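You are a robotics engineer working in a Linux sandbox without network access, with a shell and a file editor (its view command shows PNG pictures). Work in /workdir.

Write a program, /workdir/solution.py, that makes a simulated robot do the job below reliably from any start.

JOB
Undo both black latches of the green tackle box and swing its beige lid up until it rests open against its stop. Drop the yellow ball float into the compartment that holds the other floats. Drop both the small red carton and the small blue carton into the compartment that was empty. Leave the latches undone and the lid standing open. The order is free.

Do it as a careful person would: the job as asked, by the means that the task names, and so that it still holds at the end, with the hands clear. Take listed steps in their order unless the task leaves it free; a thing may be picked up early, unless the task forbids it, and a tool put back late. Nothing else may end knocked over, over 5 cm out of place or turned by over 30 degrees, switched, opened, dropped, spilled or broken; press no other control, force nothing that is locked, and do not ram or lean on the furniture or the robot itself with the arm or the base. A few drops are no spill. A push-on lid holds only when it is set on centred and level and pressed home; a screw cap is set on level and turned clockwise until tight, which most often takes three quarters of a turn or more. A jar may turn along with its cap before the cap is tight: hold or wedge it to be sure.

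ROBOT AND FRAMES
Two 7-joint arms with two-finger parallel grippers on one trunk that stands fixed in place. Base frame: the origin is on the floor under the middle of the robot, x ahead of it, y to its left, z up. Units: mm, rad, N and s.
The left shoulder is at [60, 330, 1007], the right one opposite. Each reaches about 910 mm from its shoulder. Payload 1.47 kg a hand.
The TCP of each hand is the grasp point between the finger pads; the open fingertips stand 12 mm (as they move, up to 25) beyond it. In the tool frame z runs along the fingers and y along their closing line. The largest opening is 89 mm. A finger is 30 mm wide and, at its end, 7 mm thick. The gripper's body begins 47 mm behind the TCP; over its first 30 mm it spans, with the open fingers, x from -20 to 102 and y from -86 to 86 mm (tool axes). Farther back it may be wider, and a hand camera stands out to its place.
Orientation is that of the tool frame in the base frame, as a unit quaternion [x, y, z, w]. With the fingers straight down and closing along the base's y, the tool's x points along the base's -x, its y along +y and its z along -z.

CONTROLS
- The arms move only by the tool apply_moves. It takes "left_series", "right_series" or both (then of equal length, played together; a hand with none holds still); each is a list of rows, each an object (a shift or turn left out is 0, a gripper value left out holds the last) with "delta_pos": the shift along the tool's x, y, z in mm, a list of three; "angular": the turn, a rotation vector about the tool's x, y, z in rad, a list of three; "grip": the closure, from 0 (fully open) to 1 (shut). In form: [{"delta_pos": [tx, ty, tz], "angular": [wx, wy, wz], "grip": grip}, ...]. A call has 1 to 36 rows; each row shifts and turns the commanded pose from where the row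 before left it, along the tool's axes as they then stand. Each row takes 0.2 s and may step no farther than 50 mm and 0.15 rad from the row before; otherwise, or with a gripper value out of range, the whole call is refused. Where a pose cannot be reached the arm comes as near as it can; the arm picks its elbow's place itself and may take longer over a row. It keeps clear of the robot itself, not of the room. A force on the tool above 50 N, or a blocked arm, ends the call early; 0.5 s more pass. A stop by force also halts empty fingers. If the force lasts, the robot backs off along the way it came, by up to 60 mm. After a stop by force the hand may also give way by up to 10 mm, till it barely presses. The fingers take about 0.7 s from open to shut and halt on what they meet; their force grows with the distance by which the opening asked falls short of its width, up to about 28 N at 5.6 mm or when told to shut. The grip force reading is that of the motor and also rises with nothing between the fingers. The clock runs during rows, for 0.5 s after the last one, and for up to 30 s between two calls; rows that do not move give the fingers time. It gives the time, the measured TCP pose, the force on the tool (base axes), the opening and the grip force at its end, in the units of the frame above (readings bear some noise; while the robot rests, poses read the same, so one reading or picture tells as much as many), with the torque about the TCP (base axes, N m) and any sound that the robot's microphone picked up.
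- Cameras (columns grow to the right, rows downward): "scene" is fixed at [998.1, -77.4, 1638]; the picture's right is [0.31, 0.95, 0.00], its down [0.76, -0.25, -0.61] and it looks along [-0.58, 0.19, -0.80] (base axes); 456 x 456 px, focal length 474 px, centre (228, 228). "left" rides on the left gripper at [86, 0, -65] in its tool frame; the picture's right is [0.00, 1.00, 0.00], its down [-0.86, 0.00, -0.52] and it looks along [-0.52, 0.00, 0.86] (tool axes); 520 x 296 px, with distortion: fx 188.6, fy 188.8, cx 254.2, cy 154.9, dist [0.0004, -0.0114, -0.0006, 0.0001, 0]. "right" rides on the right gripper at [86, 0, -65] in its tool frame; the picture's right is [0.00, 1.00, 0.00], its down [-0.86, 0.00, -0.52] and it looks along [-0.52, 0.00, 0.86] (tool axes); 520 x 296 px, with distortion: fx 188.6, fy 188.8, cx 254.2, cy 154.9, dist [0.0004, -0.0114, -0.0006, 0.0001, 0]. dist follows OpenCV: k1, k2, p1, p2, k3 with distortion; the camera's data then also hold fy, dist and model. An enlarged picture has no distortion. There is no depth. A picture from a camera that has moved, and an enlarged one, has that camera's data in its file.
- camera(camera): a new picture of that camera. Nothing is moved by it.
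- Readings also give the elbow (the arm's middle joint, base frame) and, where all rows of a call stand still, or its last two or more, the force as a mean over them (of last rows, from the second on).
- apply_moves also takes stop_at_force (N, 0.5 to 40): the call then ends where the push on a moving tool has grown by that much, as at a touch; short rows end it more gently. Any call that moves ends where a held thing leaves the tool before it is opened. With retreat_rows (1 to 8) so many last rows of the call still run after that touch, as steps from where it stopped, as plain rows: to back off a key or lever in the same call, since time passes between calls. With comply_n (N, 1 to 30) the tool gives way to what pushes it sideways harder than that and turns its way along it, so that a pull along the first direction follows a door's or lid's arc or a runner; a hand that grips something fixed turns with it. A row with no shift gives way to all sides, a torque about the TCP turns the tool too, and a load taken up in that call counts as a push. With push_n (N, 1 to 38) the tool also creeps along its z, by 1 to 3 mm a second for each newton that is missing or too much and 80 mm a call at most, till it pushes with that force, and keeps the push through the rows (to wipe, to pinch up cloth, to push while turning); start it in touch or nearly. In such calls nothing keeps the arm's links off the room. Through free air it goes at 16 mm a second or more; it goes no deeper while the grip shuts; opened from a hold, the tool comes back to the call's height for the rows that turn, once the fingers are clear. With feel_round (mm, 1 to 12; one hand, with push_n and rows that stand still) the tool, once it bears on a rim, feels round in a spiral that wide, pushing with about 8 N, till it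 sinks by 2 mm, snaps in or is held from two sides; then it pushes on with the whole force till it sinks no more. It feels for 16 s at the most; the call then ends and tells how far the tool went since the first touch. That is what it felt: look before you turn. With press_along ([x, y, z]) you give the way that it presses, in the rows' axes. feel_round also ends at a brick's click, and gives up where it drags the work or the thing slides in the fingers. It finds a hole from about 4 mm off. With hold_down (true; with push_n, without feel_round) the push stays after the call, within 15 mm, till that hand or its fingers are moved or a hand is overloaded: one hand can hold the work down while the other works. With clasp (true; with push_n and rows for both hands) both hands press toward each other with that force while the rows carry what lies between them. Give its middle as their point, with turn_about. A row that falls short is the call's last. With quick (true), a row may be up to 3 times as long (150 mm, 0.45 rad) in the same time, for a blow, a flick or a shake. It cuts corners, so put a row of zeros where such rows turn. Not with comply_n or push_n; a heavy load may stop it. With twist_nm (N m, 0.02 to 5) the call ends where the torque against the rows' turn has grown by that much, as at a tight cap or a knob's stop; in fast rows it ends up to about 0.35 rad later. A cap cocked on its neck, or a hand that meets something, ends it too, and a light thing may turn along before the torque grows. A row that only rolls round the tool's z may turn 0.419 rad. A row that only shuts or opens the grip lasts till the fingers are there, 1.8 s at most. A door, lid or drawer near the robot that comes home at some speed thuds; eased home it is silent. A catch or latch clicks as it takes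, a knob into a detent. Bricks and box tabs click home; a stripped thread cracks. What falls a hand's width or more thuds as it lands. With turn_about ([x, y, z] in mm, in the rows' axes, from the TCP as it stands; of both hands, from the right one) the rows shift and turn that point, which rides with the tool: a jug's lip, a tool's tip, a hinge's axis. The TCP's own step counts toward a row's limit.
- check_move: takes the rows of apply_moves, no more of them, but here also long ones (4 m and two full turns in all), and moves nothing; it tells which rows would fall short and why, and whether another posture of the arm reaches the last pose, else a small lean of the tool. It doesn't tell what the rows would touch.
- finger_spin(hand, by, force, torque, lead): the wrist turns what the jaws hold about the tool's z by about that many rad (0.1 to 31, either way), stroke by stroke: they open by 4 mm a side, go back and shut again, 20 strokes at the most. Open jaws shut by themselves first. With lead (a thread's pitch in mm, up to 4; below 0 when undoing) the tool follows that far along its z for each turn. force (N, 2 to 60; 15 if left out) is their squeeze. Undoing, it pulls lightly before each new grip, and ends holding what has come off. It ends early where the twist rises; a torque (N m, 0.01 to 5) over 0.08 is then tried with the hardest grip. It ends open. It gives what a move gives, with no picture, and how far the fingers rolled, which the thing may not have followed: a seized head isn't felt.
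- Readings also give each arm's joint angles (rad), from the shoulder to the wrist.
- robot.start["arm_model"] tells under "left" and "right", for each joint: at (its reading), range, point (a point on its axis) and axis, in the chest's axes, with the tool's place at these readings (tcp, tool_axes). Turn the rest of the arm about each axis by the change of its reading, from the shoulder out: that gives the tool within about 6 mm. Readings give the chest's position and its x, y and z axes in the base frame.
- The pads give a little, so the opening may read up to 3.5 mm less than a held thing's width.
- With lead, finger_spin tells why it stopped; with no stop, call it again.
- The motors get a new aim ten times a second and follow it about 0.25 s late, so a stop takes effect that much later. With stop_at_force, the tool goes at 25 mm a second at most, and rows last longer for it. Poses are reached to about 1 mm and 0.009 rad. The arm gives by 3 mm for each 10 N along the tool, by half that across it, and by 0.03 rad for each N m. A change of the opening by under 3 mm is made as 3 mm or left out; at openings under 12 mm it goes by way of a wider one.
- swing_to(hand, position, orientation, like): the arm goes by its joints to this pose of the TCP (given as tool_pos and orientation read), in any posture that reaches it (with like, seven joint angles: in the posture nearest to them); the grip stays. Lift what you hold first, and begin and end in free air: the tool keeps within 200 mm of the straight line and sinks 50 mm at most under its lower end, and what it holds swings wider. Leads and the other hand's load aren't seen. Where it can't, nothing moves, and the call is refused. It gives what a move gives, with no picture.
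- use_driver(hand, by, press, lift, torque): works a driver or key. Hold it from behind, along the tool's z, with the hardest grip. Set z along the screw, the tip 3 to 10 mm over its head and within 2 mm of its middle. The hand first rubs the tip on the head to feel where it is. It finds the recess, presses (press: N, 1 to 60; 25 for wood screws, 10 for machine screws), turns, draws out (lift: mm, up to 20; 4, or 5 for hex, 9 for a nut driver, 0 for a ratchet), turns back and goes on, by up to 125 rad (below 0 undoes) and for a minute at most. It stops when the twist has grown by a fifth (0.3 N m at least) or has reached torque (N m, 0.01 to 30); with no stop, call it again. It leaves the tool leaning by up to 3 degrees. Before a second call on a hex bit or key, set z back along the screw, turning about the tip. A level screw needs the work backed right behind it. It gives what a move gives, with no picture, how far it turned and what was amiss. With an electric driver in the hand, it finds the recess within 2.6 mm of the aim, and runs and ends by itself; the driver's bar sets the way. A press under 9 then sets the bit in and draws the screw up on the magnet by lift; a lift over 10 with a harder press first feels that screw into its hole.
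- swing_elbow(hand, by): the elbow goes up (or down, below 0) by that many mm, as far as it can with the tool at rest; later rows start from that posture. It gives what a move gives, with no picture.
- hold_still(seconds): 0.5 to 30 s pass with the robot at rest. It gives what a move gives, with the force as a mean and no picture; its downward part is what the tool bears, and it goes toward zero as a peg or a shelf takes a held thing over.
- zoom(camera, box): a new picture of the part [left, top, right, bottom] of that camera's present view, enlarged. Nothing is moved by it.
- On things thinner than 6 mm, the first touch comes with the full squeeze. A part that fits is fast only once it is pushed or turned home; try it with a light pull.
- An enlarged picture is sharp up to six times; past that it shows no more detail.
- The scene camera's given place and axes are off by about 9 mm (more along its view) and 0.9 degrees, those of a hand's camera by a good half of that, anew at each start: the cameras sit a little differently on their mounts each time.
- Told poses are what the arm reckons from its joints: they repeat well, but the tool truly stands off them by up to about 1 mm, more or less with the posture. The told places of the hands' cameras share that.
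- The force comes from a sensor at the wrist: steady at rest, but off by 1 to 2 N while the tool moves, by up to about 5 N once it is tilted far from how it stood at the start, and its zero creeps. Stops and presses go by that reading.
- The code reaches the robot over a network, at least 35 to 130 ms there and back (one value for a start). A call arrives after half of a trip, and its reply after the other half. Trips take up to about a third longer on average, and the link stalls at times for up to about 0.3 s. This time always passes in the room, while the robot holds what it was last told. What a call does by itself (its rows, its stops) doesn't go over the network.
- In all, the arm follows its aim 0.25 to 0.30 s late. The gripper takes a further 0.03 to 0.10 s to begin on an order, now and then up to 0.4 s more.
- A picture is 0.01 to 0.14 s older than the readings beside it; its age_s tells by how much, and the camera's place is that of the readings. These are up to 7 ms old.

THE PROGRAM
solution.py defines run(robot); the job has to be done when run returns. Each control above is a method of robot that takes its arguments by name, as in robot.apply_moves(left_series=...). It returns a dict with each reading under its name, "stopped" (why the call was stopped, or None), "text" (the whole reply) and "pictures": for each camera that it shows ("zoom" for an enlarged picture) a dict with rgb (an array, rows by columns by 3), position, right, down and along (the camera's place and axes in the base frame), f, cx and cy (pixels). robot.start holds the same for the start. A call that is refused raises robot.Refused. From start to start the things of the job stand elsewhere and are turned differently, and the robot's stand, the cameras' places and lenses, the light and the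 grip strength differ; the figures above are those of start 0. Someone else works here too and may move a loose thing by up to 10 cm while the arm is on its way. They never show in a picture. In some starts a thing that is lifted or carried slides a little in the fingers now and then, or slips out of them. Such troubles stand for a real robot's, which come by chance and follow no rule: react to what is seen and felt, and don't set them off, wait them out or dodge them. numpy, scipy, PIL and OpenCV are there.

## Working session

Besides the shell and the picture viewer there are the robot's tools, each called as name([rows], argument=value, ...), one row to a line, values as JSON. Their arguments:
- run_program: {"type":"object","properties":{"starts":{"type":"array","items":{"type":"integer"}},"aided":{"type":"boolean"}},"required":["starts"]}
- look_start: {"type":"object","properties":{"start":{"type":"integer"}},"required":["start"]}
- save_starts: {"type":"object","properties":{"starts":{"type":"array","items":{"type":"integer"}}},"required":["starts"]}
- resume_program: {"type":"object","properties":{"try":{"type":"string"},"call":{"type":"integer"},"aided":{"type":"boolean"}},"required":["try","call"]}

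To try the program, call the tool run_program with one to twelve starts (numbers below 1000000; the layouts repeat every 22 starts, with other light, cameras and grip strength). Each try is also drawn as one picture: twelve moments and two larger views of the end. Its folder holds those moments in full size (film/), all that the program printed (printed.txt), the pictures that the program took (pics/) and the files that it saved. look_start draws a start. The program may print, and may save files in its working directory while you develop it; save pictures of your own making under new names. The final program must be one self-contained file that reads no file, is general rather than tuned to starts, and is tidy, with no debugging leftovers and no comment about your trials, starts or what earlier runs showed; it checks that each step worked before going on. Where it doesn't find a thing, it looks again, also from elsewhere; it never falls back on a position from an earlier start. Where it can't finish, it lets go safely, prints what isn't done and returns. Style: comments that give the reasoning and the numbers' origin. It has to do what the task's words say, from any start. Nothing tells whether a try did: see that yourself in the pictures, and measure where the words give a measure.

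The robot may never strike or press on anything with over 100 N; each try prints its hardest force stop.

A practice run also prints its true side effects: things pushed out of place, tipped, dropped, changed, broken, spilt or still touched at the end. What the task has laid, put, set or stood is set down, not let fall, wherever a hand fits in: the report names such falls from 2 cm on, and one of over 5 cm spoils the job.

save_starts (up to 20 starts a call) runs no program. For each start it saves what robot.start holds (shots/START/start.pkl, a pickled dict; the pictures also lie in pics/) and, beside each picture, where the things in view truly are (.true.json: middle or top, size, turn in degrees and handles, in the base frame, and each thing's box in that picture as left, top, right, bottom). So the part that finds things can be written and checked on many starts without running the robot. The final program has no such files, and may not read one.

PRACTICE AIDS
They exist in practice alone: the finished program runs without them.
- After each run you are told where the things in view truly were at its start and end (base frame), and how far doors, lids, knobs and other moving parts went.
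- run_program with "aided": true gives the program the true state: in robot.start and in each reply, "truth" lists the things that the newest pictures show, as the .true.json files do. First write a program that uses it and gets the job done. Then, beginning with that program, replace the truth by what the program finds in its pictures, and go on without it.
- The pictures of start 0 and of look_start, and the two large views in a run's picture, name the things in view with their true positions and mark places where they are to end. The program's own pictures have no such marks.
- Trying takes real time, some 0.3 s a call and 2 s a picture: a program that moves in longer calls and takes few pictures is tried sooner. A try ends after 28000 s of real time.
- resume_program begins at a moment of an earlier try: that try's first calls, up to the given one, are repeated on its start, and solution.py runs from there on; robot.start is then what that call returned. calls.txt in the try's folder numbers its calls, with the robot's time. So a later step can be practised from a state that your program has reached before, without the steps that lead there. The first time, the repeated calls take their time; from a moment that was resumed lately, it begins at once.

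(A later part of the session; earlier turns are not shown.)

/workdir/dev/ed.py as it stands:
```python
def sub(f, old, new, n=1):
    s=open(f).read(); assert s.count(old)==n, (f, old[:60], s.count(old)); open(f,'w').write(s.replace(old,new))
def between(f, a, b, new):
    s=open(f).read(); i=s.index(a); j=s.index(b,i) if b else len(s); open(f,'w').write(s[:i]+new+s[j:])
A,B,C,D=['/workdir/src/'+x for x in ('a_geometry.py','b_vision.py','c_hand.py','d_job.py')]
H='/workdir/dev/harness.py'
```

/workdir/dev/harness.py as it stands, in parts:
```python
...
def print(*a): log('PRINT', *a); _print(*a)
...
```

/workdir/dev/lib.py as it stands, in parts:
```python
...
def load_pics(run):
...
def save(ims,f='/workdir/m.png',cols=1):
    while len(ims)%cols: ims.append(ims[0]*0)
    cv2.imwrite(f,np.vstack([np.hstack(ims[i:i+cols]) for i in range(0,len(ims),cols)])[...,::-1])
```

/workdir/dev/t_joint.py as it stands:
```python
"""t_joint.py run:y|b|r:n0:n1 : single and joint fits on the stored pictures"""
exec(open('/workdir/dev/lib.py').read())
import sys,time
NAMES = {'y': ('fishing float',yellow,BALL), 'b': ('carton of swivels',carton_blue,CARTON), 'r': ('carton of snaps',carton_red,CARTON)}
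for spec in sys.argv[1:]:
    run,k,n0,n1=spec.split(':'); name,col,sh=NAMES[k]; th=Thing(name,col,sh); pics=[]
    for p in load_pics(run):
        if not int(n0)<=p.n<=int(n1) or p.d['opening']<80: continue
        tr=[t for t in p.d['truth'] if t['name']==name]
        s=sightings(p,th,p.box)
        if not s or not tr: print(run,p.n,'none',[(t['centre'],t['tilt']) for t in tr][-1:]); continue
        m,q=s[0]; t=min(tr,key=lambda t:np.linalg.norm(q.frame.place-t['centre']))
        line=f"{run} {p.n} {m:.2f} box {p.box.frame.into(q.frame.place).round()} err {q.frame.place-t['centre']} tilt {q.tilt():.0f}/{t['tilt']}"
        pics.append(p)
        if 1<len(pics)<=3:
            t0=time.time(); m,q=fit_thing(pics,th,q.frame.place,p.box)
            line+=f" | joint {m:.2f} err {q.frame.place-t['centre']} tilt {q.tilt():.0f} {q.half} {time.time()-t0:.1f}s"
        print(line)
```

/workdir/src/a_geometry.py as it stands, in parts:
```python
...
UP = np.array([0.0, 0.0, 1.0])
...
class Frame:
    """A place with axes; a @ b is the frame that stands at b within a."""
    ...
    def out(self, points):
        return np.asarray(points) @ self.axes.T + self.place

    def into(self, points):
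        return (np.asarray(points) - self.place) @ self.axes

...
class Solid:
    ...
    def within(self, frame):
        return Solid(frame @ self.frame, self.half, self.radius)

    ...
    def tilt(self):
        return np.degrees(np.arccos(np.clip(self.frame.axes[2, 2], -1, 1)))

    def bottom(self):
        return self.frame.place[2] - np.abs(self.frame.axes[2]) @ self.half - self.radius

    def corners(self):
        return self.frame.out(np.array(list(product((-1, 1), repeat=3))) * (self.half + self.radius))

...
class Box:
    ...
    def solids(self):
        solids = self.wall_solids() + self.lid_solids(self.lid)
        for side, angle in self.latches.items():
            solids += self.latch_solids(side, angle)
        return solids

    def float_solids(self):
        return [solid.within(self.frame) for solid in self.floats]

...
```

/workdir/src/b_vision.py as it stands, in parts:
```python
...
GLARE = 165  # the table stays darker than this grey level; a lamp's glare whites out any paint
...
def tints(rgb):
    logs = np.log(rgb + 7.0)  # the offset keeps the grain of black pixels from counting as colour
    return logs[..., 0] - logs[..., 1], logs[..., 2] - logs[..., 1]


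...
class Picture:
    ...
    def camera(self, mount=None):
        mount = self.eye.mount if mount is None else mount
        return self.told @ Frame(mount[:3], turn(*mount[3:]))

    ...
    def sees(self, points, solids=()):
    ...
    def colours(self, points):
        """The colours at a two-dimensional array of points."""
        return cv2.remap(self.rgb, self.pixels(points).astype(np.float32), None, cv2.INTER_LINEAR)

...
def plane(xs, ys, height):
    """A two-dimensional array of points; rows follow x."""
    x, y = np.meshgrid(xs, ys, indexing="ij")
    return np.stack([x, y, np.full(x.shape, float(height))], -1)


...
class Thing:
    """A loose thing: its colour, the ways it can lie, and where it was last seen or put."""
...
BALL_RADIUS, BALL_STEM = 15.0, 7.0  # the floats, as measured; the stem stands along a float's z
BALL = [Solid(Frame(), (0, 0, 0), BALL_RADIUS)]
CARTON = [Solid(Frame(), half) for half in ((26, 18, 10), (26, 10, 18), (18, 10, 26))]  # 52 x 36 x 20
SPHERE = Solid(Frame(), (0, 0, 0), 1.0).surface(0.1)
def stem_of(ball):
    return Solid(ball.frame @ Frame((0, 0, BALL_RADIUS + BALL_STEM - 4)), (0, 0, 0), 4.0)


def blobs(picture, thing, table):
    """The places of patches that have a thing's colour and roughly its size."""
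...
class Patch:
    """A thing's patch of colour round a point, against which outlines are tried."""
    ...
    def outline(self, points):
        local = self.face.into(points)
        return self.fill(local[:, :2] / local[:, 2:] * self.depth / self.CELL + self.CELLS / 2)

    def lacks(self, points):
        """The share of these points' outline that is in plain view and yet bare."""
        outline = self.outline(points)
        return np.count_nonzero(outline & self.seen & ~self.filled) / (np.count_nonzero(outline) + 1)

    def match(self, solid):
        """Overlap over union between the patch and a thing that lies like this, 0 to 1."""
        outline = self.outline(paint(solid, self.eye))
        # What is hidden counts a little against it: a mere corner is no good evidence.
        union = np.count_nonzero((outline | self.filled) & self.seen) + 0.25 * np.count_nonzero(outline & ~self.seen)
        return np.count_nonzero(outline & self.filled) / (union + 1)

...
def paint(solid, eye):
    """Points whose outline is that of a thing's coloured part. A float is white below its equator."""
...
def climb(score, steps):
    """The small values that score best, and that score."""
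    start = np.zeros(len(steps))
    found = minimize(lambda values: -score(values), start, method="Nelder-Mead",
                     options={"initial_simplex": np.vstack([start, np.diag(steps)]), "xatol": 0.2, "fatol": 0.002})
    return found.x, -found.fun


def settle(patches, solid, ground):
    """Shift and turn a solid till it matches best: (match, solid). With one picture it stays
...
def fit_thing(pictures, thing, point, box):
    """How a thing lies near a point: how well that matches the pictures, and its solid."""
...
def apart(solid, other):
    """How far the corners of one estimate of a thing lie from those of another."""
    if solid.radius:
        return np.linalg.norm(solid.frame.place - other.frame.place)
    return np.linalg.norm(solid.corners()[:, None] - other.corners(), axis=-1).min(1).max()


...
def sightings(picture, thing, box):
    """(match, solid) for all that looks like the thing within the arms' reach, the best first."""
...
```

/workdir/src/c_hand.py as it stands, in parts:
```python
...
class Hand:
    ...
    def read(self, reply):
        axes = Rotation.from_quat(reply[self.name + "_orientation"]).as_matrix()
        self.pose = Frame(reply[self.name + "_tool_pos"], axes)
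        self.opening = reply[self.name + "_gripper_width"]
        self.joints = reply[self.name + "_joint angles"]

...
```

run_program(starts=[63,64,65,66,67,68], aided=true)

```text
start 63: the program ran to its end; ended at 493 s after 338 calls; force stops 0; side effects: none; picture: runs/033_start63/film.png
truly, at the start (base frame, mm): left tackle box latch middle [561.0, 195.0, 823.0], turned to -0.0 degrees (shut 0.0, open 80.0); right tackle box latch middle [561.0, 5.0, 823.0], turned to -0.0 degrees (shut 0.0, open 80.0); tackle box lid middle [649.0, 100.0, 827.0], turned to -0.0 degrees (shut 0.0, open 104.0); fishing float middle [552.0, -109.0, 778.0], turned -103.0 degrees; carton of swivels middle [691.0, -358.0, 770.0], turned 33.0 degrees; carton of snaps middle [691.0, 380.0, 770.0], turned 103.0 degrees
truly, at the end (base frame, mm): left tackle box latch middle [554.0, 192.0, 807.0], turned to 80.0 degrees (shut 0.0, open 80.0); right tackle box latch middle [556.0, 2.0, 807.0], turned to 80.0 degrees (shut 0.0, open 80.0); tackle box lid middle [776.0, 99.0, 906.0], turned to 104.0 degrees (shut 0.0, open 104.0); fishing float middle [665.0, 70.0, 782.0], turned -90.0 degrees; tackle box float compartment top [663.0, 97.0, 764.0], turned -89.0 degrees; carton of swivels middle [706.0, 9.0, 774.0], turned 75.0 degrees; tackle box flasher compartment top [664.0, -5.0, 764.0], turned -89.0 degrees; carton of snaps middle [640.0, -13.0, 790.0], turned -163.0 degrees; small lead sinker middle [600.0, 207.0, 770.0], turned -92.0 degrees; small lead sinker middle [629.0, 199.0, 770.0], turned -99.0 degrees; medium lead sinker middle [661.0, 207.0, 772.0], turned -79.0 degrees
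truly, parts that move: left tackle box latch turns from 0 (shut) to 80 (open) degrees: -0 at the start, -0 to 80 on the way, 80 at the end; right tackle box latch turns from 0 (shut) to 80 (open) degrees: -0 at the start, -0 to 80 on the way, 80 at the end; tackle box lid turns from 0 (shut) to 104 (open) degrees: -0 at the start, -0 to 104 on the way, 104 at the end
trying the yellow float again, since injected
trying the yellow float again, since it no longer lies where it was seen
trying the yellow float again, since it no longer lies where it was seen
trying the blue carton again, since injected
trying the red carton again, since injected
all done

start 64: the program ran to its end; ended at 803 s after 527 calls; force stops 0; side effects: none; picture: runs/033_start64/film.png
truly, at the start (base frame, mm): left tackle box latch middle [561.0, 95.0, 823.0], turned to -0.0 degrees (shut 0.0, open 80.0); right tackle box latch middle [561.0, -95.0, 823.0], turned to -0.0 degrees (shut 0.0, open 80.0); tackle box lid middle [649.0, 0.0, 827.0], turned to -0.0 degrees (shut 0.0, open 104.0); fishing float middle [512.0, -324.0, 778.0], turned 111.0 degrees; carton of swivels middle [571.0, -354.0, 770.0], turned 1.0 degrees; carton of snaps middle [619.0, 222.0, 770.0], turned 66.0 degrees
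truly, at the end (base frame, mm): left tackle box latch middle [551.0, 91.0, 807.0], turned to 80.0 degrees (shut 0.0, open 80.0); right tackle box latch middle [559.0, -99.0, 807.0], turned to 80.0 degrees (shut 0.0, open 80.0); tackle box lid middle [776.0, 5.0, 906.0], turned to 104.0 degrees (shut 0.0, open 104.0); fishing float middle [671.0, -27.0, 782.0], turned 122.0 degrees; tackle box float compartment top [663.0, -1.0, 764.0], turned -88.0 degrees; carton of swivels middle [697.0, -113.0, 774.0], turned 2.0 degrees; tackle box flasher compartment top [667.0, -102.0, 764.0], turned -88.0 degrees; carton of snaps middle [640.0, -83.0, 774.0], turned 94.0 degrees; small lead sinker middle [597.0, 107.0, 770.0], turned -90.0 degrees
truly, parts that move: left tackle box latch turns from 0 (shut) to 80 (open) degrees: -0 at the start, -0 to 80 on the way, 80 at the end; right tackle box latch turns from 0 (shut) to 80 (open) degrees: -0 at the start, -0 to 80 on the way, 80 at the end; tackle box lid turns from 0 (shut) to 104 (open) degrees: -0 at the start, -0 to 104 on the way, 104 at the end
trying the yellow float again, since it no longer lies where it was seen
trying the yellow float again, since injected
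trying the blue carton again, since injected
trying the red carton again, since injected
trying the red carton again, since it no longer lies where it was seen
trying the red carton again, since it no longer lies where it was seen
trying the red carton again, since it no longer lies where it was seen
going on, though no grip on the red carton is clear and in reach
trying the red carton again, since it no longer lies where it was seen
trying the red carton again, since it no longer lies where it was seen
trying the red carton again, since it no longer lies where it was seen
trying the red carton again, since it no longer lies where it was seen
all done

start 65: the program ran to its end; ended at 499 s after 350 calls; force stops 0; side effects: none; picture: runs/033_start65/film.png
truly, at the start (base frame, mm): left tackle box latch middle [561.0, 145.0, 823.0], turned to -0.0 degrees (shut 0.0, open 80.0); right tackle box latch middle [561.0, -45.0, 823.0], turned to -0.0 degrees (shut 0.0, open 80.0); tackle box lid middle [649.0, 50.0, 827.0], turned to -0.0 degrees (shut 0.0, open 104.0); fishing float middle [569.0, -290.0, 778.0], turned 144.0 degrees; carton of swivels middle [596.0, -356.0, 770.0], turned 135.0 degrees; carton of snaps middle [506.0, 124.0, 770.0], turned -93.0 degrees
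truly, at the end (base frame, mm): left tackle box latch middle [545.0, 139.0, 807.0], turned to 80.0 degrees (shut 0.0, open 80.0); right tackle box latch middle [551.0, -51.0, 807.0], turned to 80.0 degrees (shut 0.0, open 80.0); tackle box lid middle [769.0, 51.0, 906.0], turned to 104.0 degrees (shut 0.0, open 104.0); fishing float middle [662.0, -40.0, 778.0], turned -113.0 degrees; tackle box float compartment top [656.0, 46.0, 764.0], turned -88.0 degrees; carton of swivels middle [700.0, -65.0, 774.0], turned 92.0 degrees; tackle box flasher compartment top [660.0, -56.0, 764.0], turned -88.0 degrees; carton of snaps middle [634.0, -71.0, 774.0], turned -177.0 degrees; small lead sinker middle [591.0, 154.0, 770.0], turned -91.0 degrees; small lead sinker middle [621.0, 147.0, 770.0], turned -97.0 degrees
truly, parts that move: left tackle box latch turns from 0 (shut) to 80 (open) degrees: -0 at the start, -0 to 80 on the way, 80 at the end; right tackle box latch turns from 0 (shut) to 80 (open) degrees: -0 at the start, -0 to 80 on the way, 80 at the end; tackle box lid turns from 0 (shut) to 104 (open) degrees: -0 at the start, -0 to 104 on the way, 104 at the end
trying the yellow float again, since it slipped out of the right hand
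going on, though the yellow float was not found
trying the blue carton again, since injected
trying the blue carton again, since it no longer lies where it was seen
trying the red carton again, since injected
trying the yellow float again, since injected
going on, though no grip on the yellow float is clear and in reach
not done: putting in the yellow float

start 66: the program ran to its end; ended at 462 s after 331 calls; force stops 0; side effects: none; picture: runs/033_start66/film.png
truly, at the start (base frame, mm): left tackle box latch middle [561.0, 145.0, 823.0], turned to -0.0 degrees (shut 0.0, open 80.0); right tackle box latch middle [561.0, -45.0, 823.0], turned to -0.0 degrees (shut 0.0, open 80.0); tackle box lid middle [649.0, 50.0, 827.0], turned to -0.0 degrees (shut 0.0, open 104.0); fishing float middle [656.0, -147.0, 778.0], turned -161.0 degrees; carton of swivels middle [539.0, -206.0, 770.0], turned -145.0 degrees; carton of snaps middle [652.0, 330.0, 770.0], turned 127.0 degrees
truly, at the end (base frame, mm): left tackle box latch middle [555.0, 135.0, 807.0], turned to 80.0 degrees (shut 0.0, open 80.0); right tackle box latch middle [565.0, -55.0, 807.0], turned to 80.0 degrees (shut 0.0, open 80.0); tackle box lid middle [780.0, 51.0, 906.0], turned to 104.0 degrees (shut 0.0, open 104.0); fishing float middle [676.0, 17.0, 780.0], turned -105.0 degrees; tackle box float compartment top [668.0, 44.0, 764.0], turned -87.0 degrees; carton of swivels middle [712.0, -69.0, 774.0], turned -88.0 degrees; tackle box flasher compartment top [673.0, -58.0, 764.0], turned -87.0 degrees; carton of snaps middle [651.0, -49.0, 774.0], turned 123.0 degrees; small lead sinker middle [600.0, 151.0, 770.0], turned -89.0 degrees; small lead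 sinker middle [630.0, 144.0, 770.0], turned -96.0 degrees
truly, parts that move: left tackle box latch turns from 0 (shut) to 80 (open) degrees: -0 at the start, -0 to 80 on the way, 80 at the end; right tackle box latch turns from 0 (shut) to 80 (open) degrees: -0 at the start, -0 to 80 on the way, 80 at the end; tackle box lid turns from 0 (shut) to 104 (open) degrees: -0 at the start, -0 to 104 on the way, 104 at the end
trying the yellow float again, since it no longer lies where it was seen
trying the yellow float again, since injected
trying the blue carton again, since injected
trying the red carton again, since injected
trying the red carton again, since it slipped out of the left hand
all done

start 67: the program ran to its end; ended at 435 s after 297 calls; force stops 0; side effects: none; picture: runs/033_start67/film.png
truly, at the start (base frame, mm): left tackle box latch middle [561.0, 145.0, 823.0], turned to -0.0 degrees (shut 0.0, open 80.0); right tackle box latch middle [561.0, -45.0, 823.0], turned to -0.0 degrees (shut 0.0, open 80.0); tackle box lid middle [649.0, 50.0, 827.0], turned to -0.0 degrees (shut 0.0, open 104.0); fishing float middle [637.0, -254.0, 778.0], turned 63.0 degrees; carton of swivels middle [515.0, -472.0, 770.0], turned 158.0 degrees; carton of snaps middle [651.0, 314.0, 770.0], turned 162.0 degrees
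truly, at the end (base frame, mm): left tackle box latch middle [555.0, 140.0, 807.0], turned to 80.0 degrees (shut 0.0, open 80.0); right tackle box latch middle [558.0, -50.0, 807.0], turned to 80.0 degrees (shut 0.0, open 80.0); tackle box lid middle [778.0, 48.0, 906.0], turned to 104.0 degrees (shut 0.0, open 104.0); fishing float middle [660.0, 12.0, 782.0], turned 26.0 degrees; tackle box float compartment top [665.0, 45.0, 764.0], turned -89.0 degrees; carton of swivels middle [700.0, -61.0, 774.0], turned -179.0 degrees; tackle box flasher compartment top [666.0, -57.0, 764.0], turned -89.0 degrees; carton of snaps middle [609.0, 71.0, 782.0], turned -177.0 degrees; small lead sinker middle [601.0, 155.0, 770.0], turned -92.0 degrees; small lead sinker middle [630.0, 146.0, 770.0], turned -98.0 degrees
truly, parts that move: left tackle box latch turns from 0 (shut) to 80 (open) degrees: -0 at the start, -0 to 80 on the way, 80 at the end; right tackle box latch turns from 0 (shut) to 80 (open) degrees: -0 at the start, -0 to 80 on the way, 80 at the end; tackle box lid turns from 0 (shut) to 104 (open) degrees: -0 at the start, -0 to 104 on the way, 104 at the end
trying the yellow float again, since injected
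trying the blue carton again, since injected
trying the red carton again, since injected
going on, though no grip on the red carton is clear and in reach
going on, though no grip on the red carton is clear and in reach
not done: putting in the red carton

start 68: the program ran to its end; ended at 461 s after 305 calls; force stops 0; side effects: none; picture: runs/033_start68/film.png
truly, at the start (base frame, mm): left tackle box latch middle [561.0, 145.0, 823.0], turned to -0.0 degrees (shut 0.0, open 80.0); right tackle box latch middle [561.0, -45.0, 823.0], turned to -0.0 degrees (shut 0.0, open 80.0); tackle box lid middle [649.0, 50.0, 827.0], turned to -0.0 degrees (shut 0.0, open 104.0); fishing float middle [704.0, -279.0, 778.0], turned -114.0 degrees; carton of swivels middle [501.0, -407.0, 770.0], turned 56.0 degrees; carton of snaps middle [639.0, 248.0, 770.0], turned 31.0 degrees
truly, at the end (base frame, mm): left tackle box latch middle [551.0, 144.0, 807.0], turned to 80.0 degrees (shut 0.0, open 80.0); right tackle box latch middle [552.0, -46.0, 807.0], turned to 80.0 degrees (shut 0.0, open 80.0); tackle box lid middle [772.0, 50.0, 906.0], turned to 104.0 degrees (shut 0.0, open 104.0); fishing float middle [662.0, 19.0, 778.0], turned -168.0 degrees; tackle box float compartment top [660.0, 49.0, 764.0], turned -90.0 degrees; carton of swivels middle [701.0, -60.0, 774.0], turned 89.0 degrees; tackle box flasher compartment top [660.0, -53.0, 764.0], turned -90.0 degrees; carton of snaps middle [636.0, -73.0, 774.0], turned 1.0 degrees; small lead sinker middle [597.0, 158.0, 770.0], turned -92.0 degrees; small lead sinker middle [626.0, 150.0, 770.0], turned -98.0 degrees
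truly, parts that move: left tackle box latch turns from 0 (shut) to 80 (open) degrees: -0 at the start, -0 to 80 on the way, 80 at the end; right tackle box latch turns from 0 (shut) to 80 (open) degrees: -0 at the start, -0 to 80 on the way, 80 at the end; tackle box lid turns from 0 (shut) to 104 (open) degrees: -0 at the start, -0 to 104 on the way, 104 at the end
trying the yellow float again, since injected
trying the blue carton again, since injected
trying the blue carton again, since it no longer lies where it was seen
trying the red carton again, since injected
all done
```

```bash
cd /workdir; for s in 63 64 65 67; do echo == $s; grep -E "INJECTED|PRINT|LOCATED|PRE None|JOINT 3" runs/033_start$s/log.txt | cut -c7-150 | grep -vE "LOCATED.*\] 0.9. .*bay (None|-102.0)$"; done
```

```text
== 63
#125 INJECTED yellow float [ -18.9 -201.9   42.3]
#127 PRINT trying the yellow float again, since injected
#139   JOINT 3 0.93 ([0.0, 0.0, 0.0], 8) err [0.3 2.  0. ] yaw 0 tilt (8, 0)
#147 PRE None err [0.8 0.6 0. ] yaw 0 tilt (8, 0)
#148 PRINT trying the yellow float again, since it no longer lies where it was seen
#160   JOINT 3 0.93 ([0.0, 0.0, 0.0], 6) err [0.5 1.8 0.1] yaw 0 tilt (6, 0)
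#168 PRE None err [0.9 1.2 0.1] yaw 0 tilt (6, 0)
#169 PRINT trying the yellow float again, since it no longer lies where it was seen
#181   JOINT 3 0.93 ([0.0, 0.0, 0.0], 8) err [0.3 2.  0.1] yaw 0 tilt (8, 0)
#211   JOINT 3 0.78 ([0.0, 0.0, 0.0], 7) err [-1.5  3.2  4.4] yaw 0 tilt (7, 0)
#211 LOCATED yellow float [663.5  73.2 783.4] 0.78 err [-1.5  3.2  4.4] yaw 0 tilt (7, 0) bay 0.0
#231 INJECTED blue carton [  13.7 -182.3  111.2]
#233 PRINT trying the blue carton again, since injected
#245   JOINT 3 0.94 ([26.0, 18.0, 10.0], 3) err [-0.5  2.7  1.6] yaw -0 tilt (3, 0)
#292 INJECTED red carton [-13.3  12.9 113.2]
#294 PRINT trying the red carton again, since injected
#306   JOINT 3 0.88 ([18.0, 10.0, 26.0], 2) err [-0.2  1.9  2.3] yaw -16 tilt (2, 90)
#306 LOCATED red carton [639.8 168.9 792.3] 0.88 err [-0.2  1.9  2.3] yaw -16 tilt (2, 90) bay 102.0
#338 PRINT all done
== 64
#122 PRE None err [-25.7 -44.6  -1.5] yaw 0 tilt (2, 0)
#122 PRINT trying the yellow float again, since it no longer lies where it was seen
#134   JOINT 3 0.92 ([0.0, 0.0, 0.0], 6) err [ 0.2 -0.6 -2.8] yaw 0 tilt (6, 0)
#148 INJECTED yellow float [  -2.1 -201.6   40.6]
#150 PRINT trying the yellow float again, since injected
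#162   JOINT 3 0.92 ([0.0, 0.0, 0.0], 41) err [-3.5  0.1 -1.5] yaw 0 tilt (41, 42)
#192   JOINT 3 0.82 ([0.0, 0.0, 0.0], 13) err [0.  1.2 2.9] yaw 0 tilt (13, 42)
#192 LOCATED yellow float [671.  -25.8 781.9] 0.82 err [0.  1.2 2.9] yaw 0 tilt (13, 42) bay 0.0
#207 INJECTED blue carton [   0.1 -213.7   41.2]
#209 PRINT trying the blue carton again, since injected
#221   JOINT 3 0.93 ([26.0, 18.0, 10.0], 1) err [ 0.1  0.1 -1.3] yaw -0 tilt (1, 0)
#268 INJECTED red carton [-20.5  12.5 110. ]
#270 PRINT trying the red carton again, since injected
#303   JOINT 3 0.85 ([26.0, 18.0, 10.0], 0) err [-2.7 -1.9  1.4] yaw 1 tilt (0, 0)
#303 LOCATED red carton [641.3  48.1 829.4] 0.85 err [-2.7 -1.9  1.4] yaw 1 tilt (0, 0) bay 0.0
#308 PRE None err [-2.7 -1.9  1.4] yaw 1 tilt (0, 0)
#308 PRINT trying the red carton again, since it no longer lies where it was seen
#326 LOCATED red carton [639.2  47.7 830.7] 0.84 err [-4.8 -2.3  2.7] yaw -1 tilt (3, 0) bay 0.0
#331 PRE None err [-4.8 -2.3  2.7] yaw -1 tilt (3, 0)
#331 PRINT trying the red carton again, since it no longer lies where it was seen
#349   JOINT 3 0.85 ([26.0, 18.0, 10.0], 0) err [-2.6 -1.8  1.1] yaw 0 tilt (0, 0)
#349 LOCATED red carton [641.4  48.2 829.1] 0.85 err [-2.6 -1.8  1.1] yaw 0 tilt (0, 0) bay 0.0
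#354 PRE None err [-2.6 -1.8  1.1] yaw 0 tilt (0, 0)
#354 PRINT trying the red carton again, since it no longer lies where it was seen
#372   JOINT 3 0.82 ([26.0, 10.0, 18.0], 87) err [-3.3 -1.7  2.7] yaw -1 tilt (87, 0)
#372 LOCATED red carton [640.7  48.3 830.7] 0.82 err [-3.3 -1.7  2.7] yaw -1 tilt (87, 0) bay 0.0
#375 PRINT going on, though no grip on the red carton is clear and in reach
#396   JOINT 3 0.82 ([26.0, 18.0, 10.0], 9) err [ 1.2 -0.9 -1.7] yaw 1 tilt (9, 0)
#396 LOCATED red carton [645.2  49.1 826.3] 0.82 err [ 1.2 -0.9 -1.7] yaw 1 tilt (9, 0) bay 0.0
#401 PRE None err [ 1.2 -0.9 -1.7] yaw 1 tilt (9, 0)
#401 PRINT trying the red carton again, since it no longer lies where it was seen
#419   JOINT 3 0.85 ([26.0, 18.0, 10.0], 1) err [-2.8 -1.9  1.8] yaw 1 tilt (1, 0)
#419 LOCATED red carton [641.2  48.1 829.8] 0.85 err [-2.8 -1.9  1.8] yaw 1 tilt (1, 0) bay 0.0
#424 PRE None err [-2.8 -1.9  1.8] yaw 1 tilt (1, 0)
#424 PRINT trying the red carton again, since it no longer lies where it was seen
#442 LOCATED red carton [640.6  48.5 829.9] 0.84 err [-3.4 -1.5  1.9] yaw 2 tilt (2, 0) bay 0.0
#447 PRE None err [-3.4 -1.5  1.9] yaw 2 tilt (2, 0)
#447 PRINT trying the red carton again, since it no longer lies where it was seen
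#465 LOCATED red carton [639.6  48.3 830.4] 0.81 err [-4.4 -1.7  2.4] yaw -1 tilt (28, 0) bay 0.0
#473 PRE None err [-4.4 -1.7  2.4] yaw -1 tilt (28, 0)
#474 PRINT trying the red carton again, since it no longer lies where it was seen
#492   JOINT 3 0.82 ([18.0, 10.0, 26.0], 85) err [-2.7 -1.6  1.9] yaw -88 tilt (85, 0)
#492 LOCATED red carton [641.3  48.4 829.9] 0.82 err [-2.7 -1.6  1.9] yaw -88 tilt (85, 0) bay 0.0
#527 PRINT all done
== 65
#137 PRINT trying the yellow float again, since it slipped out of the right hand
#165 PRINT going on, though the yellow float was not found
#182 INJECTED blue carton [ -15.7 -246.8  112.6]
#184 PRINT trying the blue carton again, since injected
#196   JOINT 3 0.94 ([26.0, 18.0, 10.0], 0) err [ 61.2 134.5 -82.3] yaw -17 tilt (0, 0)
#201 PRE None err [12.2 -4.5 -0.3] yaw 2 tilt (0, 180)
#201 PRINT trying the blue carton again, since it no longer lies where it was seen
#216   JOINT 3 0.96 ([26.0, 18.0, 10.0], 0) err [-18.    8.8  -0.6] yaw 2 tilt (0, 180)
#258 INJECTED red carton [-146.9  123.7   37.9]
#260 PRINT trying the red carton again, since injected
#272   JOINT 3 0.91 ([26.0, 18.0, 10.0], 0) err [-0.5  0.7 -0.1] yaw 0 tilt (0, 0)
#322 INJECTED yellow float [  5.2 -31.6 111.3]
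#324 PRINT trying the yellow float again, since injected
#336   JOINT 3 0.68 ([0.0, 0.0, 0.0], 136) err [-2.1  0.   4.1] yaw 0 tilt (136, 105)
#336 LOCATED yellow float [659.9 -40.  779.1] 0.68 err [-2.1  0.   4.1] yaw 0 tilt (136, 105) bay -102.0
#339 PRINT going on, though no grip on the yellow float is clear and in reach
#350 PRINT not done: putting in the yellow float
== 67
#125 INJECTED yellow float [  -1.7 -200.3   40.8]
#127 PRINT trying the yellow float again, since injected
#139   JOINT 3 0.89 ([0.0, 0.0, 0.0], 6) err [-0.6 -1.  -4.3] yaw 0 tilt (6, 0)
#139 LOCATED yellow float [ 662.4 -169.   770.7] 0.89 err [-0.6 -1.  -4.3] yaw 0 tilt (6, 0) bay None
#169   JOINT 3 0.75 ([0.0, 0.0, 0.0], 7) err [-3.2 -0.   3.6] yaw 0 tilt (7, 0)
#169 LOCATED yellow float [655.8  20.  782.6] 0.75 err [-3.2 -0.   3.6] yaw 0 tilt (7, 0) bay 0.0
#190 INJECTED blue carton [ -19.9 -197.2  110.2]
#192 PRINT trying the blue carton again, since injected
#204   JOINT 3 0.88 ([26.0, 18.0, 10.0], 1) err [-0.9 -0.2 -1.3] yaw -0 tilt (1, 0)
#204 LOCATED blue carton [ 650.1 -164.2  768.7] 0.88 err [-0.9 -0.2 -1.3] yaw -0 tilt (1, 0) bay None
#251 INJECTED red carton [-23.9  -6.2 110.7]
#253 PRINT trying the red carton again, since injected
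#265   JOINT 3 0.78 ([26.0, 10.0, 18.0], 9) err [0.8 0.  2.3] yaw -1 tilt (9, 90)
#265 LOCATED red carton [609.8  71.  784.3] 0.78 err [0.8 0.  2.3] yaw -1 tilt (9, 90) bay 0.0
#268 PRINT going on, though no grip on the red carton is clear and in reach
#283   JOINT 3 0.79 ([26.0, 10.0, 18.0], 15) err [-0.4 -1.5  4.9] yaw 0 tilt (15, 90)
#283 LOCATED red carton [608.6  69.5 786.9] 0.79 err [-0.4 -1.5  4.9] yaw 0 tilt (15, 90) bay 0.0
#286 PRINT going on, though no grip on the red carton is clear and in reach
#297 PRINT not done: putting in the red carton
```

```bash
cd /workdir && cat > /tmp/t1.py <<'E'
exec(open('/workdir/dev/lib.py').read())
NAMES = {'y': ('fishing float',yellow,BALL), 'b': ('carton of swivels',carton_blue,CARTON), 'r': ('carton of snaps',carton_red,CARTON)}
ims=[]
for run,k,ns,n in (('033_start63','y',(133,136,139),147),('033_start64','r',(297,300,303),308),('033_start64','r',(297,300,303),331)):
    name,col,sh=NAMES[k]; th=Thing(name,col,sh); A=load_pics(run); P=[p for p in A if p.n in ns]
    q=[s for p in P for s in sightings(p,th,p.box)][0][1]; m,q=fit_thing(P,th,q.frame.place,P[0].box)
    p=[p for p in A if p.n==n][0]; pa=Patch(p,col,q.frame.place,p.box); m2,q2=settle([pa],q,q.bottom())
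    print(run,len(P),m,'before',pa.match(q),'after',m2,apart(q,q2),q2.tilt(),'lacks',pa.lacks(paint(q,pa.eye)))
    st=(np.arange(200)-100)*.6
    im=np.clip(p.colours(pa.face.out(plane(st,st,pa.depth)))*1.4,0,255).astype(np.uint8); im=cv2.resize(im,None,fx=1.7,fy=1.7)
    for mk,c in ((pa.seen,(0,255,0)),(pa.filled,(255,0,255)),(pa.outline(paint(q,pa.eye)),(0,255,255))):
        cv2.drawContours(im,cv2.findContours(cv2.resize(mk.astype(np.uint8),None,fx=1.7,fy=1.7),cv2.RETR_LIST,cv2.CHAIN_APPROX_NONE)[0],-1,c,1)
    ims.append(im)
save(ims,cols=3)
E
python3 /tmp/t1.py; sed -n '/#130 /,/#165 /p' runs/033_start65/log.txt | cut -c7-170 | grep -v "^#... *mv" ; grep -E "#13[3-7] .*mv" runs/033_start65/log.txt | cut -c1-220; python3 - <<'E'
import pickle
for d in pickle.load(open('/workdir/runs/033_start65/pics.pkl','rb')):
    if 130<d['n']<170: print(d['n'],[(t['centre'],t['tilt']) for t in d['truth'] if t['name']=='fishing float' and t['centre'][1]<-100], d['pose'][0].round())
E
```

```text
033_start63 3 0.9309950175753967 before 0.35772357723577236 after 0.4805867280056906 2.075863973580742 17.34772531295443 lacks 0.08040468583599573
033_start64 3 0.824781973844206 before 0.6568766981498253 after 0.8337787097361509 8.315327331840482 14.129483174947287 lacks 0.1405144694533762
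033_start64 3 0.824781973844206 before 0.6803611312089087 after 0.8512030529626393 8.735256836063579 14.129483174947287 lacks 0.13828261908555042
#131 PRE [ 0.3 -0.7  0. ] err [-0.7  1.6  0.1] yaw 0 tilt (12, 0)
#132 >> put
#133 LOW 3
#135 >> release
#137 PRINT trying the yellow float again, since it slipped out of the right hand
#143   seen blue carton [('0.85', [595.0, -358.0, 770.0], 10)] err [-0.5 -1.7  0.1] yaw -4 tilt (0, 0)
#165 PRINT going on, though the yellow float was not found
  218 #134   mv r 1 [567.2, -287.2, 800.6] F [0.1, 0.3, -0.2] w 31.6 16.1 q [ 0.2  0.4 -0.1] 
  220 #135   mv r 7 [642.7, -177.8, 801.3] F [0.4, 0.0, -0.6] w 24.4 0.1 q [ 0.3  0.6 -0.1] ['stopped in row 6 (right hand): the held thing left the tool; the commanded pose is now the measured one']
  221 #136   mv r 1 [642.3, -177.7, 801.0] F [0.4, 0.1, -0.4] w 38.4 0.0 q [ 0.3  0.6 -0.1] 
  222 #137   mv r 3 [641.8, -178.1, 866.0] F [0.0, 0.6, -0.8] w 38.4 0.1 q [ 0.3  0.5 -0.1] 
131 [([569.0, -290.0, 778.0], 0)] [ 568. -287.  788.]
143 [([633.0, -247.0, 774.0], 124)] [ 640. -182.  935.]
146 [([633.0, -247.0, 774.0], 124)] [ 580. -246. 1033.]
149 [([633.0, -247.0, 774.0], 124)] [ 675. -356. 1034.]
155 [([633.0, -247.0, 774.0], 124)] [ 550.   46. 1034.]
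158 [([633.0, -247.0, 774.0], 124)] [ 566.  331. 1034.]
161 [([633.0, -247.0, 774.0], 124)] [ 656.  448. 1033.]
168 [([633.0, -247.0, 774.0], 124)] [ 592. -357.  932.]
```

View /workdir/m.png

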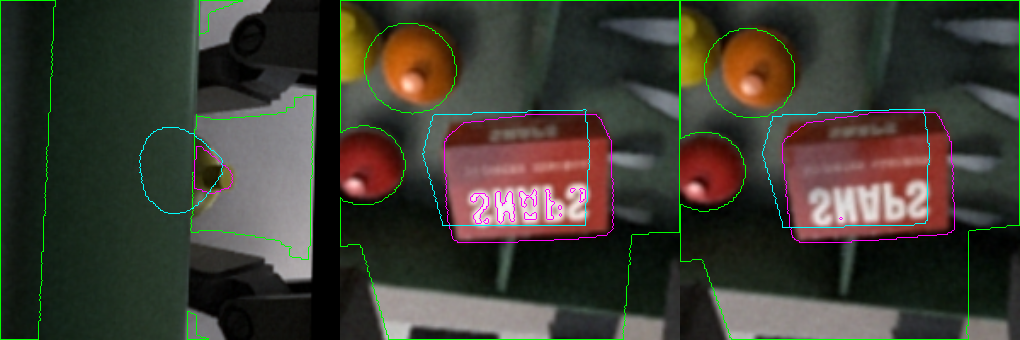

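```bash
cd /workdir && cat > /tmp/t2.py <<'E'
exec(open('/workdir/dev/lib.py').read())
ims=[]; th=Thing('y',yellow,BALL); c=np.array([633.,-247,775])
for p in load_pics('033_start65'):
    if p.n not in (143,146,149): continue
    bl=blobs(p,th,760); m,q=fit_thing([p],th,c,p.box); pa=Patch(p,yellow,c,p.box)
    print(p.n,'blobs',[b.round() for b in bl],'fit',m,q and (q.frame.place-c,q.tilt()),pa.vivid,pa.filled.sum()*.36)
    st=(np.arange(200)-100)*.6
    im=np.clip(p.colours(pa.face.out(plane(st,st,pa.depth)))*1.4,0,255).astype(np.uint8)[40:160,40:160]; im=cv2.resize(im,None,fx=2.6,fy=2.6)
    for mk,cc in ((pa.filled,(255,0,255)),)+(((pa.outline(paint(q,pa.eye)),(0,255,255)),) if q else ()):
        cv2.drawContours(im,cv2.findContours(cv2.resize(mk[40:160,40:160].astype(np.uint8),None,fx=2.6,fy=2.6),cv2.RETR_LIST,cv2.CHAIN_APPROX_NONE)[0],-1,cc,1)
    ims.append(im)
save(ims,cols=3)
E
python3 /tmp/t2.py
```

```text
143 blobs [] fit 0.0 None False 0.0
146 blobs [] fit 0.0 None False 0.0
149 blobs [array([ 639., -248.,  772.])] fit 0.5404082528533801 (array([-0.91, -2.84,  0.09]), np.float64(124.81568492023969)) True 123.47999999999999
```

View /workdir/m.png

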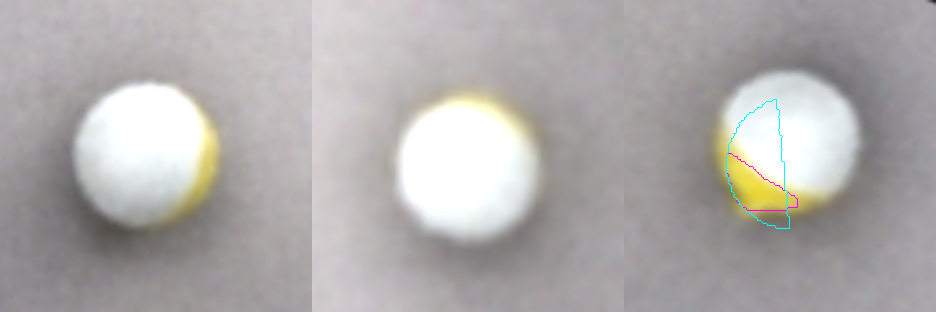

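```bash
cd /workdir && python3 - <<'E'
exec(open('/workdir/dev/ed.py').read())
between(B, 'class Patch:', 'def climb(', '''class Patch:
    """A thing's patch of colour round a point, against which outlines are tried."""

    CELL, CELLS = 0.6, 200  # a square of 120 mm that faces the camera

    def __init__(self, picture, colour, point, box=None):
        self.eye = picture.camera().place
        sight = point - self.eye
        self.depth = np.linalg.norm(sight)
        self.face = Frame(self.eye, Rotation.align_vectors([sight], [UP])[0].as_matrix())
        steps = (np.arange(self.CELLS) - self.CELLS / 2) * self.CELL
        points, off_middle = self.face.out(plane(steps, steps, self.depth)), np.hypot(*np.meshgrid(steps, steps))
        colours, in_view = picture.colours(points), picture.sees(points)
        if box and colour is carton_red:  # the red floats would pass for part of the carton
            for ball in box.float_solids():
                in_view &= ~self.outline(ball.frame.place + (BALL_RADIUS + 3) * SPHERE)

        painted = (colour(*tints(colours)) & in_view).astype(np.uint8)
        painted = cv2.morphologyEx(painted, cv2.MORPH_OPEN, np.ones((3, 3)))
        labels = cv2.connectedComponents(cv2.dilate(painted, np.ones((7, 7))))[1] * painted
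        self.painted = labels == 1 + np.bincount(labels[off_middle < 24], minlength=2)[1:].argmax()
        cells = np.argwhere(self.painted)
        self.middle = self.face.out([*(cells.mean(0) - self.CELLS / 2) * self.CELL, self.depth]) if len(cells) else None
        # Wood and cork pass for red and yellow at a stretch; a part of the true paint passes even if paled.
        paled = colour(*((1.0 if colour is carton_blue else 0.6) * tint for tint in tints(colours)))
        self.vivid = len(cells) > 0 and paled[self.painted].mean() > 0.2

        # Only what lies nearer than the thing can hide it.
        upper = self.eye + (points - self.eye) * (point[2] + 5 - self.eye[2]) / (points[..., 2:] - self.eye[2])
        self.clear, light = in_view & picture.sees(upper, box.solids() if box else ()), colours.mean(-1)
        self.seen = self.clear & (light < GLARE) | (painted > 0)
        self.filled = self.fill(cells) & self.seen  # the things are convex: this closes up their print
        # A float's white half is about 1.4 times as bright as the table round it.
        self.white = self.clear & ~self.painted & (light > 1.15 * np.percentile(light[abs(off_middle - 36) < 6], 70))

    def fill(self, cells):
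        canvas = np.zeros((self.CELLS, self.CELLS), np.uint8)
        if len(cells):
            cv2.fillConvexPoly(canvas, cv2.convexHull(np.rint(cells[:, ::-1] * 16).astype(np.int32)), 1, shift=4)
        return canvas > 0

    def outline(self, points):
        local = self.face.into(points)
        return self.fill(local[:, :2] / local[:, 2:] * self.depth / self.CELL + self.CELLS / 2)

    def counts(self, solid):
        """For a thing that lies like this, how many cells bear it out, lack it, are left over and are hidden."""
        outline = self.outline(paint(solid, self.eye))
        parts = [(outline, self.filled, self.seen)]
        if solid.radius and solid.frame.axes[:, 2] @ (self.eye - solid.frame.place) < 0:
            white = self.outline(ball_half(solid, self.eye, -1))  # it has rolled over: its paint is a crescent
            parts = [(outline & ~white, self.painted, self.seen), (white, self.white, self.clear)]
        cells = [(part & found, part & seen & ~found, part & ~seen) for part, found, seen in parts]
        shown, lacking, hidden = np.sum([[np.count_nonzero(mask) for mask in masks] for masks in cells], axis=0)
        return shown, lacking, np.count_nonzero(parts[0][1] & ~parts[0][0]), hidden

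    def lacks(self, solid):
        """The share of a thing that is in plain view and yet not to be seen."""
        shown, lacking, _, hidden = self.counts(solid)
        return lacking / (shown + lacking + hidden + 1)

    def match(self, solid):
        """Overlap over union, 0 to 1. What is hidden counts a little against it: a corner is poor evidence."""
        shown, lacking, left_over, hidden = self.counts(solid)
        return shown / (shown + lacking + left_over + 0.25 * hidden + 1)

    def centred(self, solid):
        """The solid shifted on its level so that its paint lies behind the patch's middle."""
        middle, sight = paint(solid, self.eye).mean(0), self.middle - self.eye
        return solid.within(Frame(self.eye + sight * (middle[2] - self.eye[2]) / sight[2] - middle))


def ball_half(ball, eye, sign):
    """The points that an eye sees of a float's painted half (1) or of its white half (-1)."""
    shown = (sign * SPHERE @ ball.frame.axes[:, 2] >= 0) & (SPHERE @ (eye - ball.frame.place) > ball.radius)
    return ball.frame.place + ball.radius * SPHERE[shown]


def paint(solid, eye):
    """Points whose outline is that of a thing's coloured part."""
    if not solid.radius:
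        return solid.corners()
    stem = stem_of(solid)
    return np.concatenate([ball_half(solid, eye, 1), stem.frame.place + stem.radius * SPHERE[::40]])


''')
between(B, '    near = apart(solid, known) < 7', 'def sightings(', '''    near = apart(solid, known) < 12  # two views differ by up to 8; the open fingers leave 9 a side
    if patch.lacks(known) > 0.7 or (not near and match > max(0.75, patch.match(known) + 0.15)):
        return None
    return solid.frame.place - known.frame.place if near and match > 0.8 else np.zeros(3)


''')
E
python3 /tmp/t2.py; python3 dev/t_joint.py 033_start65:y:140:150 033_start65:y:324:337 028_start4:y:128:152  028_start18:y:116:140 031_start49:y:139:151 032_start60:y:130:144 032_start79:y:120:158 2>&1 | grep -v none | cut -c1-190
```

```text
143 blobs [] fit 0.0 None False 0.0
146 blobs [] fit 0.0 None False 0.0
149 blobs [array([ 639., -248.,  772.])] fit 0.912440305635148 (array([-2.85,  1.62,  0.09]), np.float64(125.38244830151663)) True 123.47999999999999
033_start65 149 0.92 box [ -35. -292.   15.] err [-2.64  1.73  1.09] tilt 126/124
033_start65 330 0.87 box [ -1. -86.  19.] err [-2.26  0.77  1.09] tilt 98/105
033_start65 333 0.81 box [ -1. -86.  19.] err [-2.51  1.16  1.09] tilt 98/105 | joint 0.85 err [-2.26  1.22  1.1 ] tilt 100 [0. 0. 0.] 1.2s
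033_start65 336 0.88 box [  1. -86.  19.] err [-0.6   1.38  1.09] tilt 103/105 | joint 0.85 err [-1.2   0.72 -0.19] tilt 100 [0. 0. 0.] 2.3s
028_start4 134 0.65 box [ -32. -334.   15.] err [-4.59 -4.15  0.75] tilt 118/105
028_start4 140 0.66 box [ -29. -336.   15.] err [-2.15 -6.06  0.75] tilt 116/105 | joint 0.64 err [-2.67 -5.63  0.74] tilt 115 [0. 0. 0.] 1.1s
028_start4 149 0.93 box [ -33. -330.   15.] err [-5.49  0.19  0.75] tilt 108/105 | joint 0.71 err [-5.86 -0.68  4.04] tilt 108 [0. 0. 0.] 2.5s
028_start4 152 0.91 box [ -32. -331.   15.] err [-4.93 -1.08  0.75] tilt 108/105
028_start18 122 0.91 box [ -57. -122.   19.] err [2.08 1.09 0.19] tilt 110/105
028_start18 137 0.82 box [ -54. -120.   19.] err [5.54 2.8  0.19] tilt 116/105 | joint 0.79 err [3.1  1.77 2.1 ] tilt 115 [0. 0. 0.] 1.2s
028_start18 140 0.67 box [ -54. -122.   19.] err [5.31 1.23 0.19] tilt 117/105 | joint 0.77 err [3.63 1.65 1.31] tilt 117 [0. 0. 0.] 2.4s
031_start49 145 0.86 box [  32. -174.   15.] err [2.64 1.69 1.64] tilt 127/124
031_start49 148 0.94 box [  32. -173.   15.] err [1.87 2.51 1.64] tilt 124/124 | joint 0.89 err [2.27 1.95 1.89] tilt 126 [0. 0. 0.] 1.0s
031_start49 151 0.56 box [  33. -177.   15.] err [ 3.44 -0.8   1.64] tilt 126/124 | joint 0.80 err [2.55 1.93 1.57] tilt 126 [0. 0. 0.] 1.9s
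032_start60 137 0.76 box [ -2. -27.  19.] err [-1.66  0.27 -3.52] tilt 12/0
032_start60 140 0.85 box [  1. -24.  19.] err [ 1.2   3.58 -3.52] tilt 18/0 | joint 0.81 err [-4.68 -0.92  5.67] tilt 12 [0. 0. 0.] 1.1s
032_start60 143 0.71 box [ -2. -29.  19.] err [-1.41 -1.19 -3.52] tilt 12/0 | joint 0.76 err [-2.8   0.98  0.68] tilt 7 [0. 0. 0.] 2.0s
032_start79 123 0.92 box [-148.  -91.   15.] err [-1.88 -0.17 -4.01] tilt 7/0
032_start79 151 0.87 box [62. 31. 19.] err [-0.87 -0.37 -2.01] tilt 59/69 | joint 0.42 err [-1.01 -0.3  -2.02] tilt 59 [0. 0. 0.] 0.7s
032_start79 154 0.87 box [65. 32. 19.] err [ 1.97  1.06 -2.01] tilt 45/69 | joint 0.57 err [-0.82  0.41 -1.95] tilt 57 [0. 0. 0.] 1.5s
032_start79 157 0.86 box [64. 28. 19.] err [ 0.98 -2.97 -2.01] tilt 56/69
```

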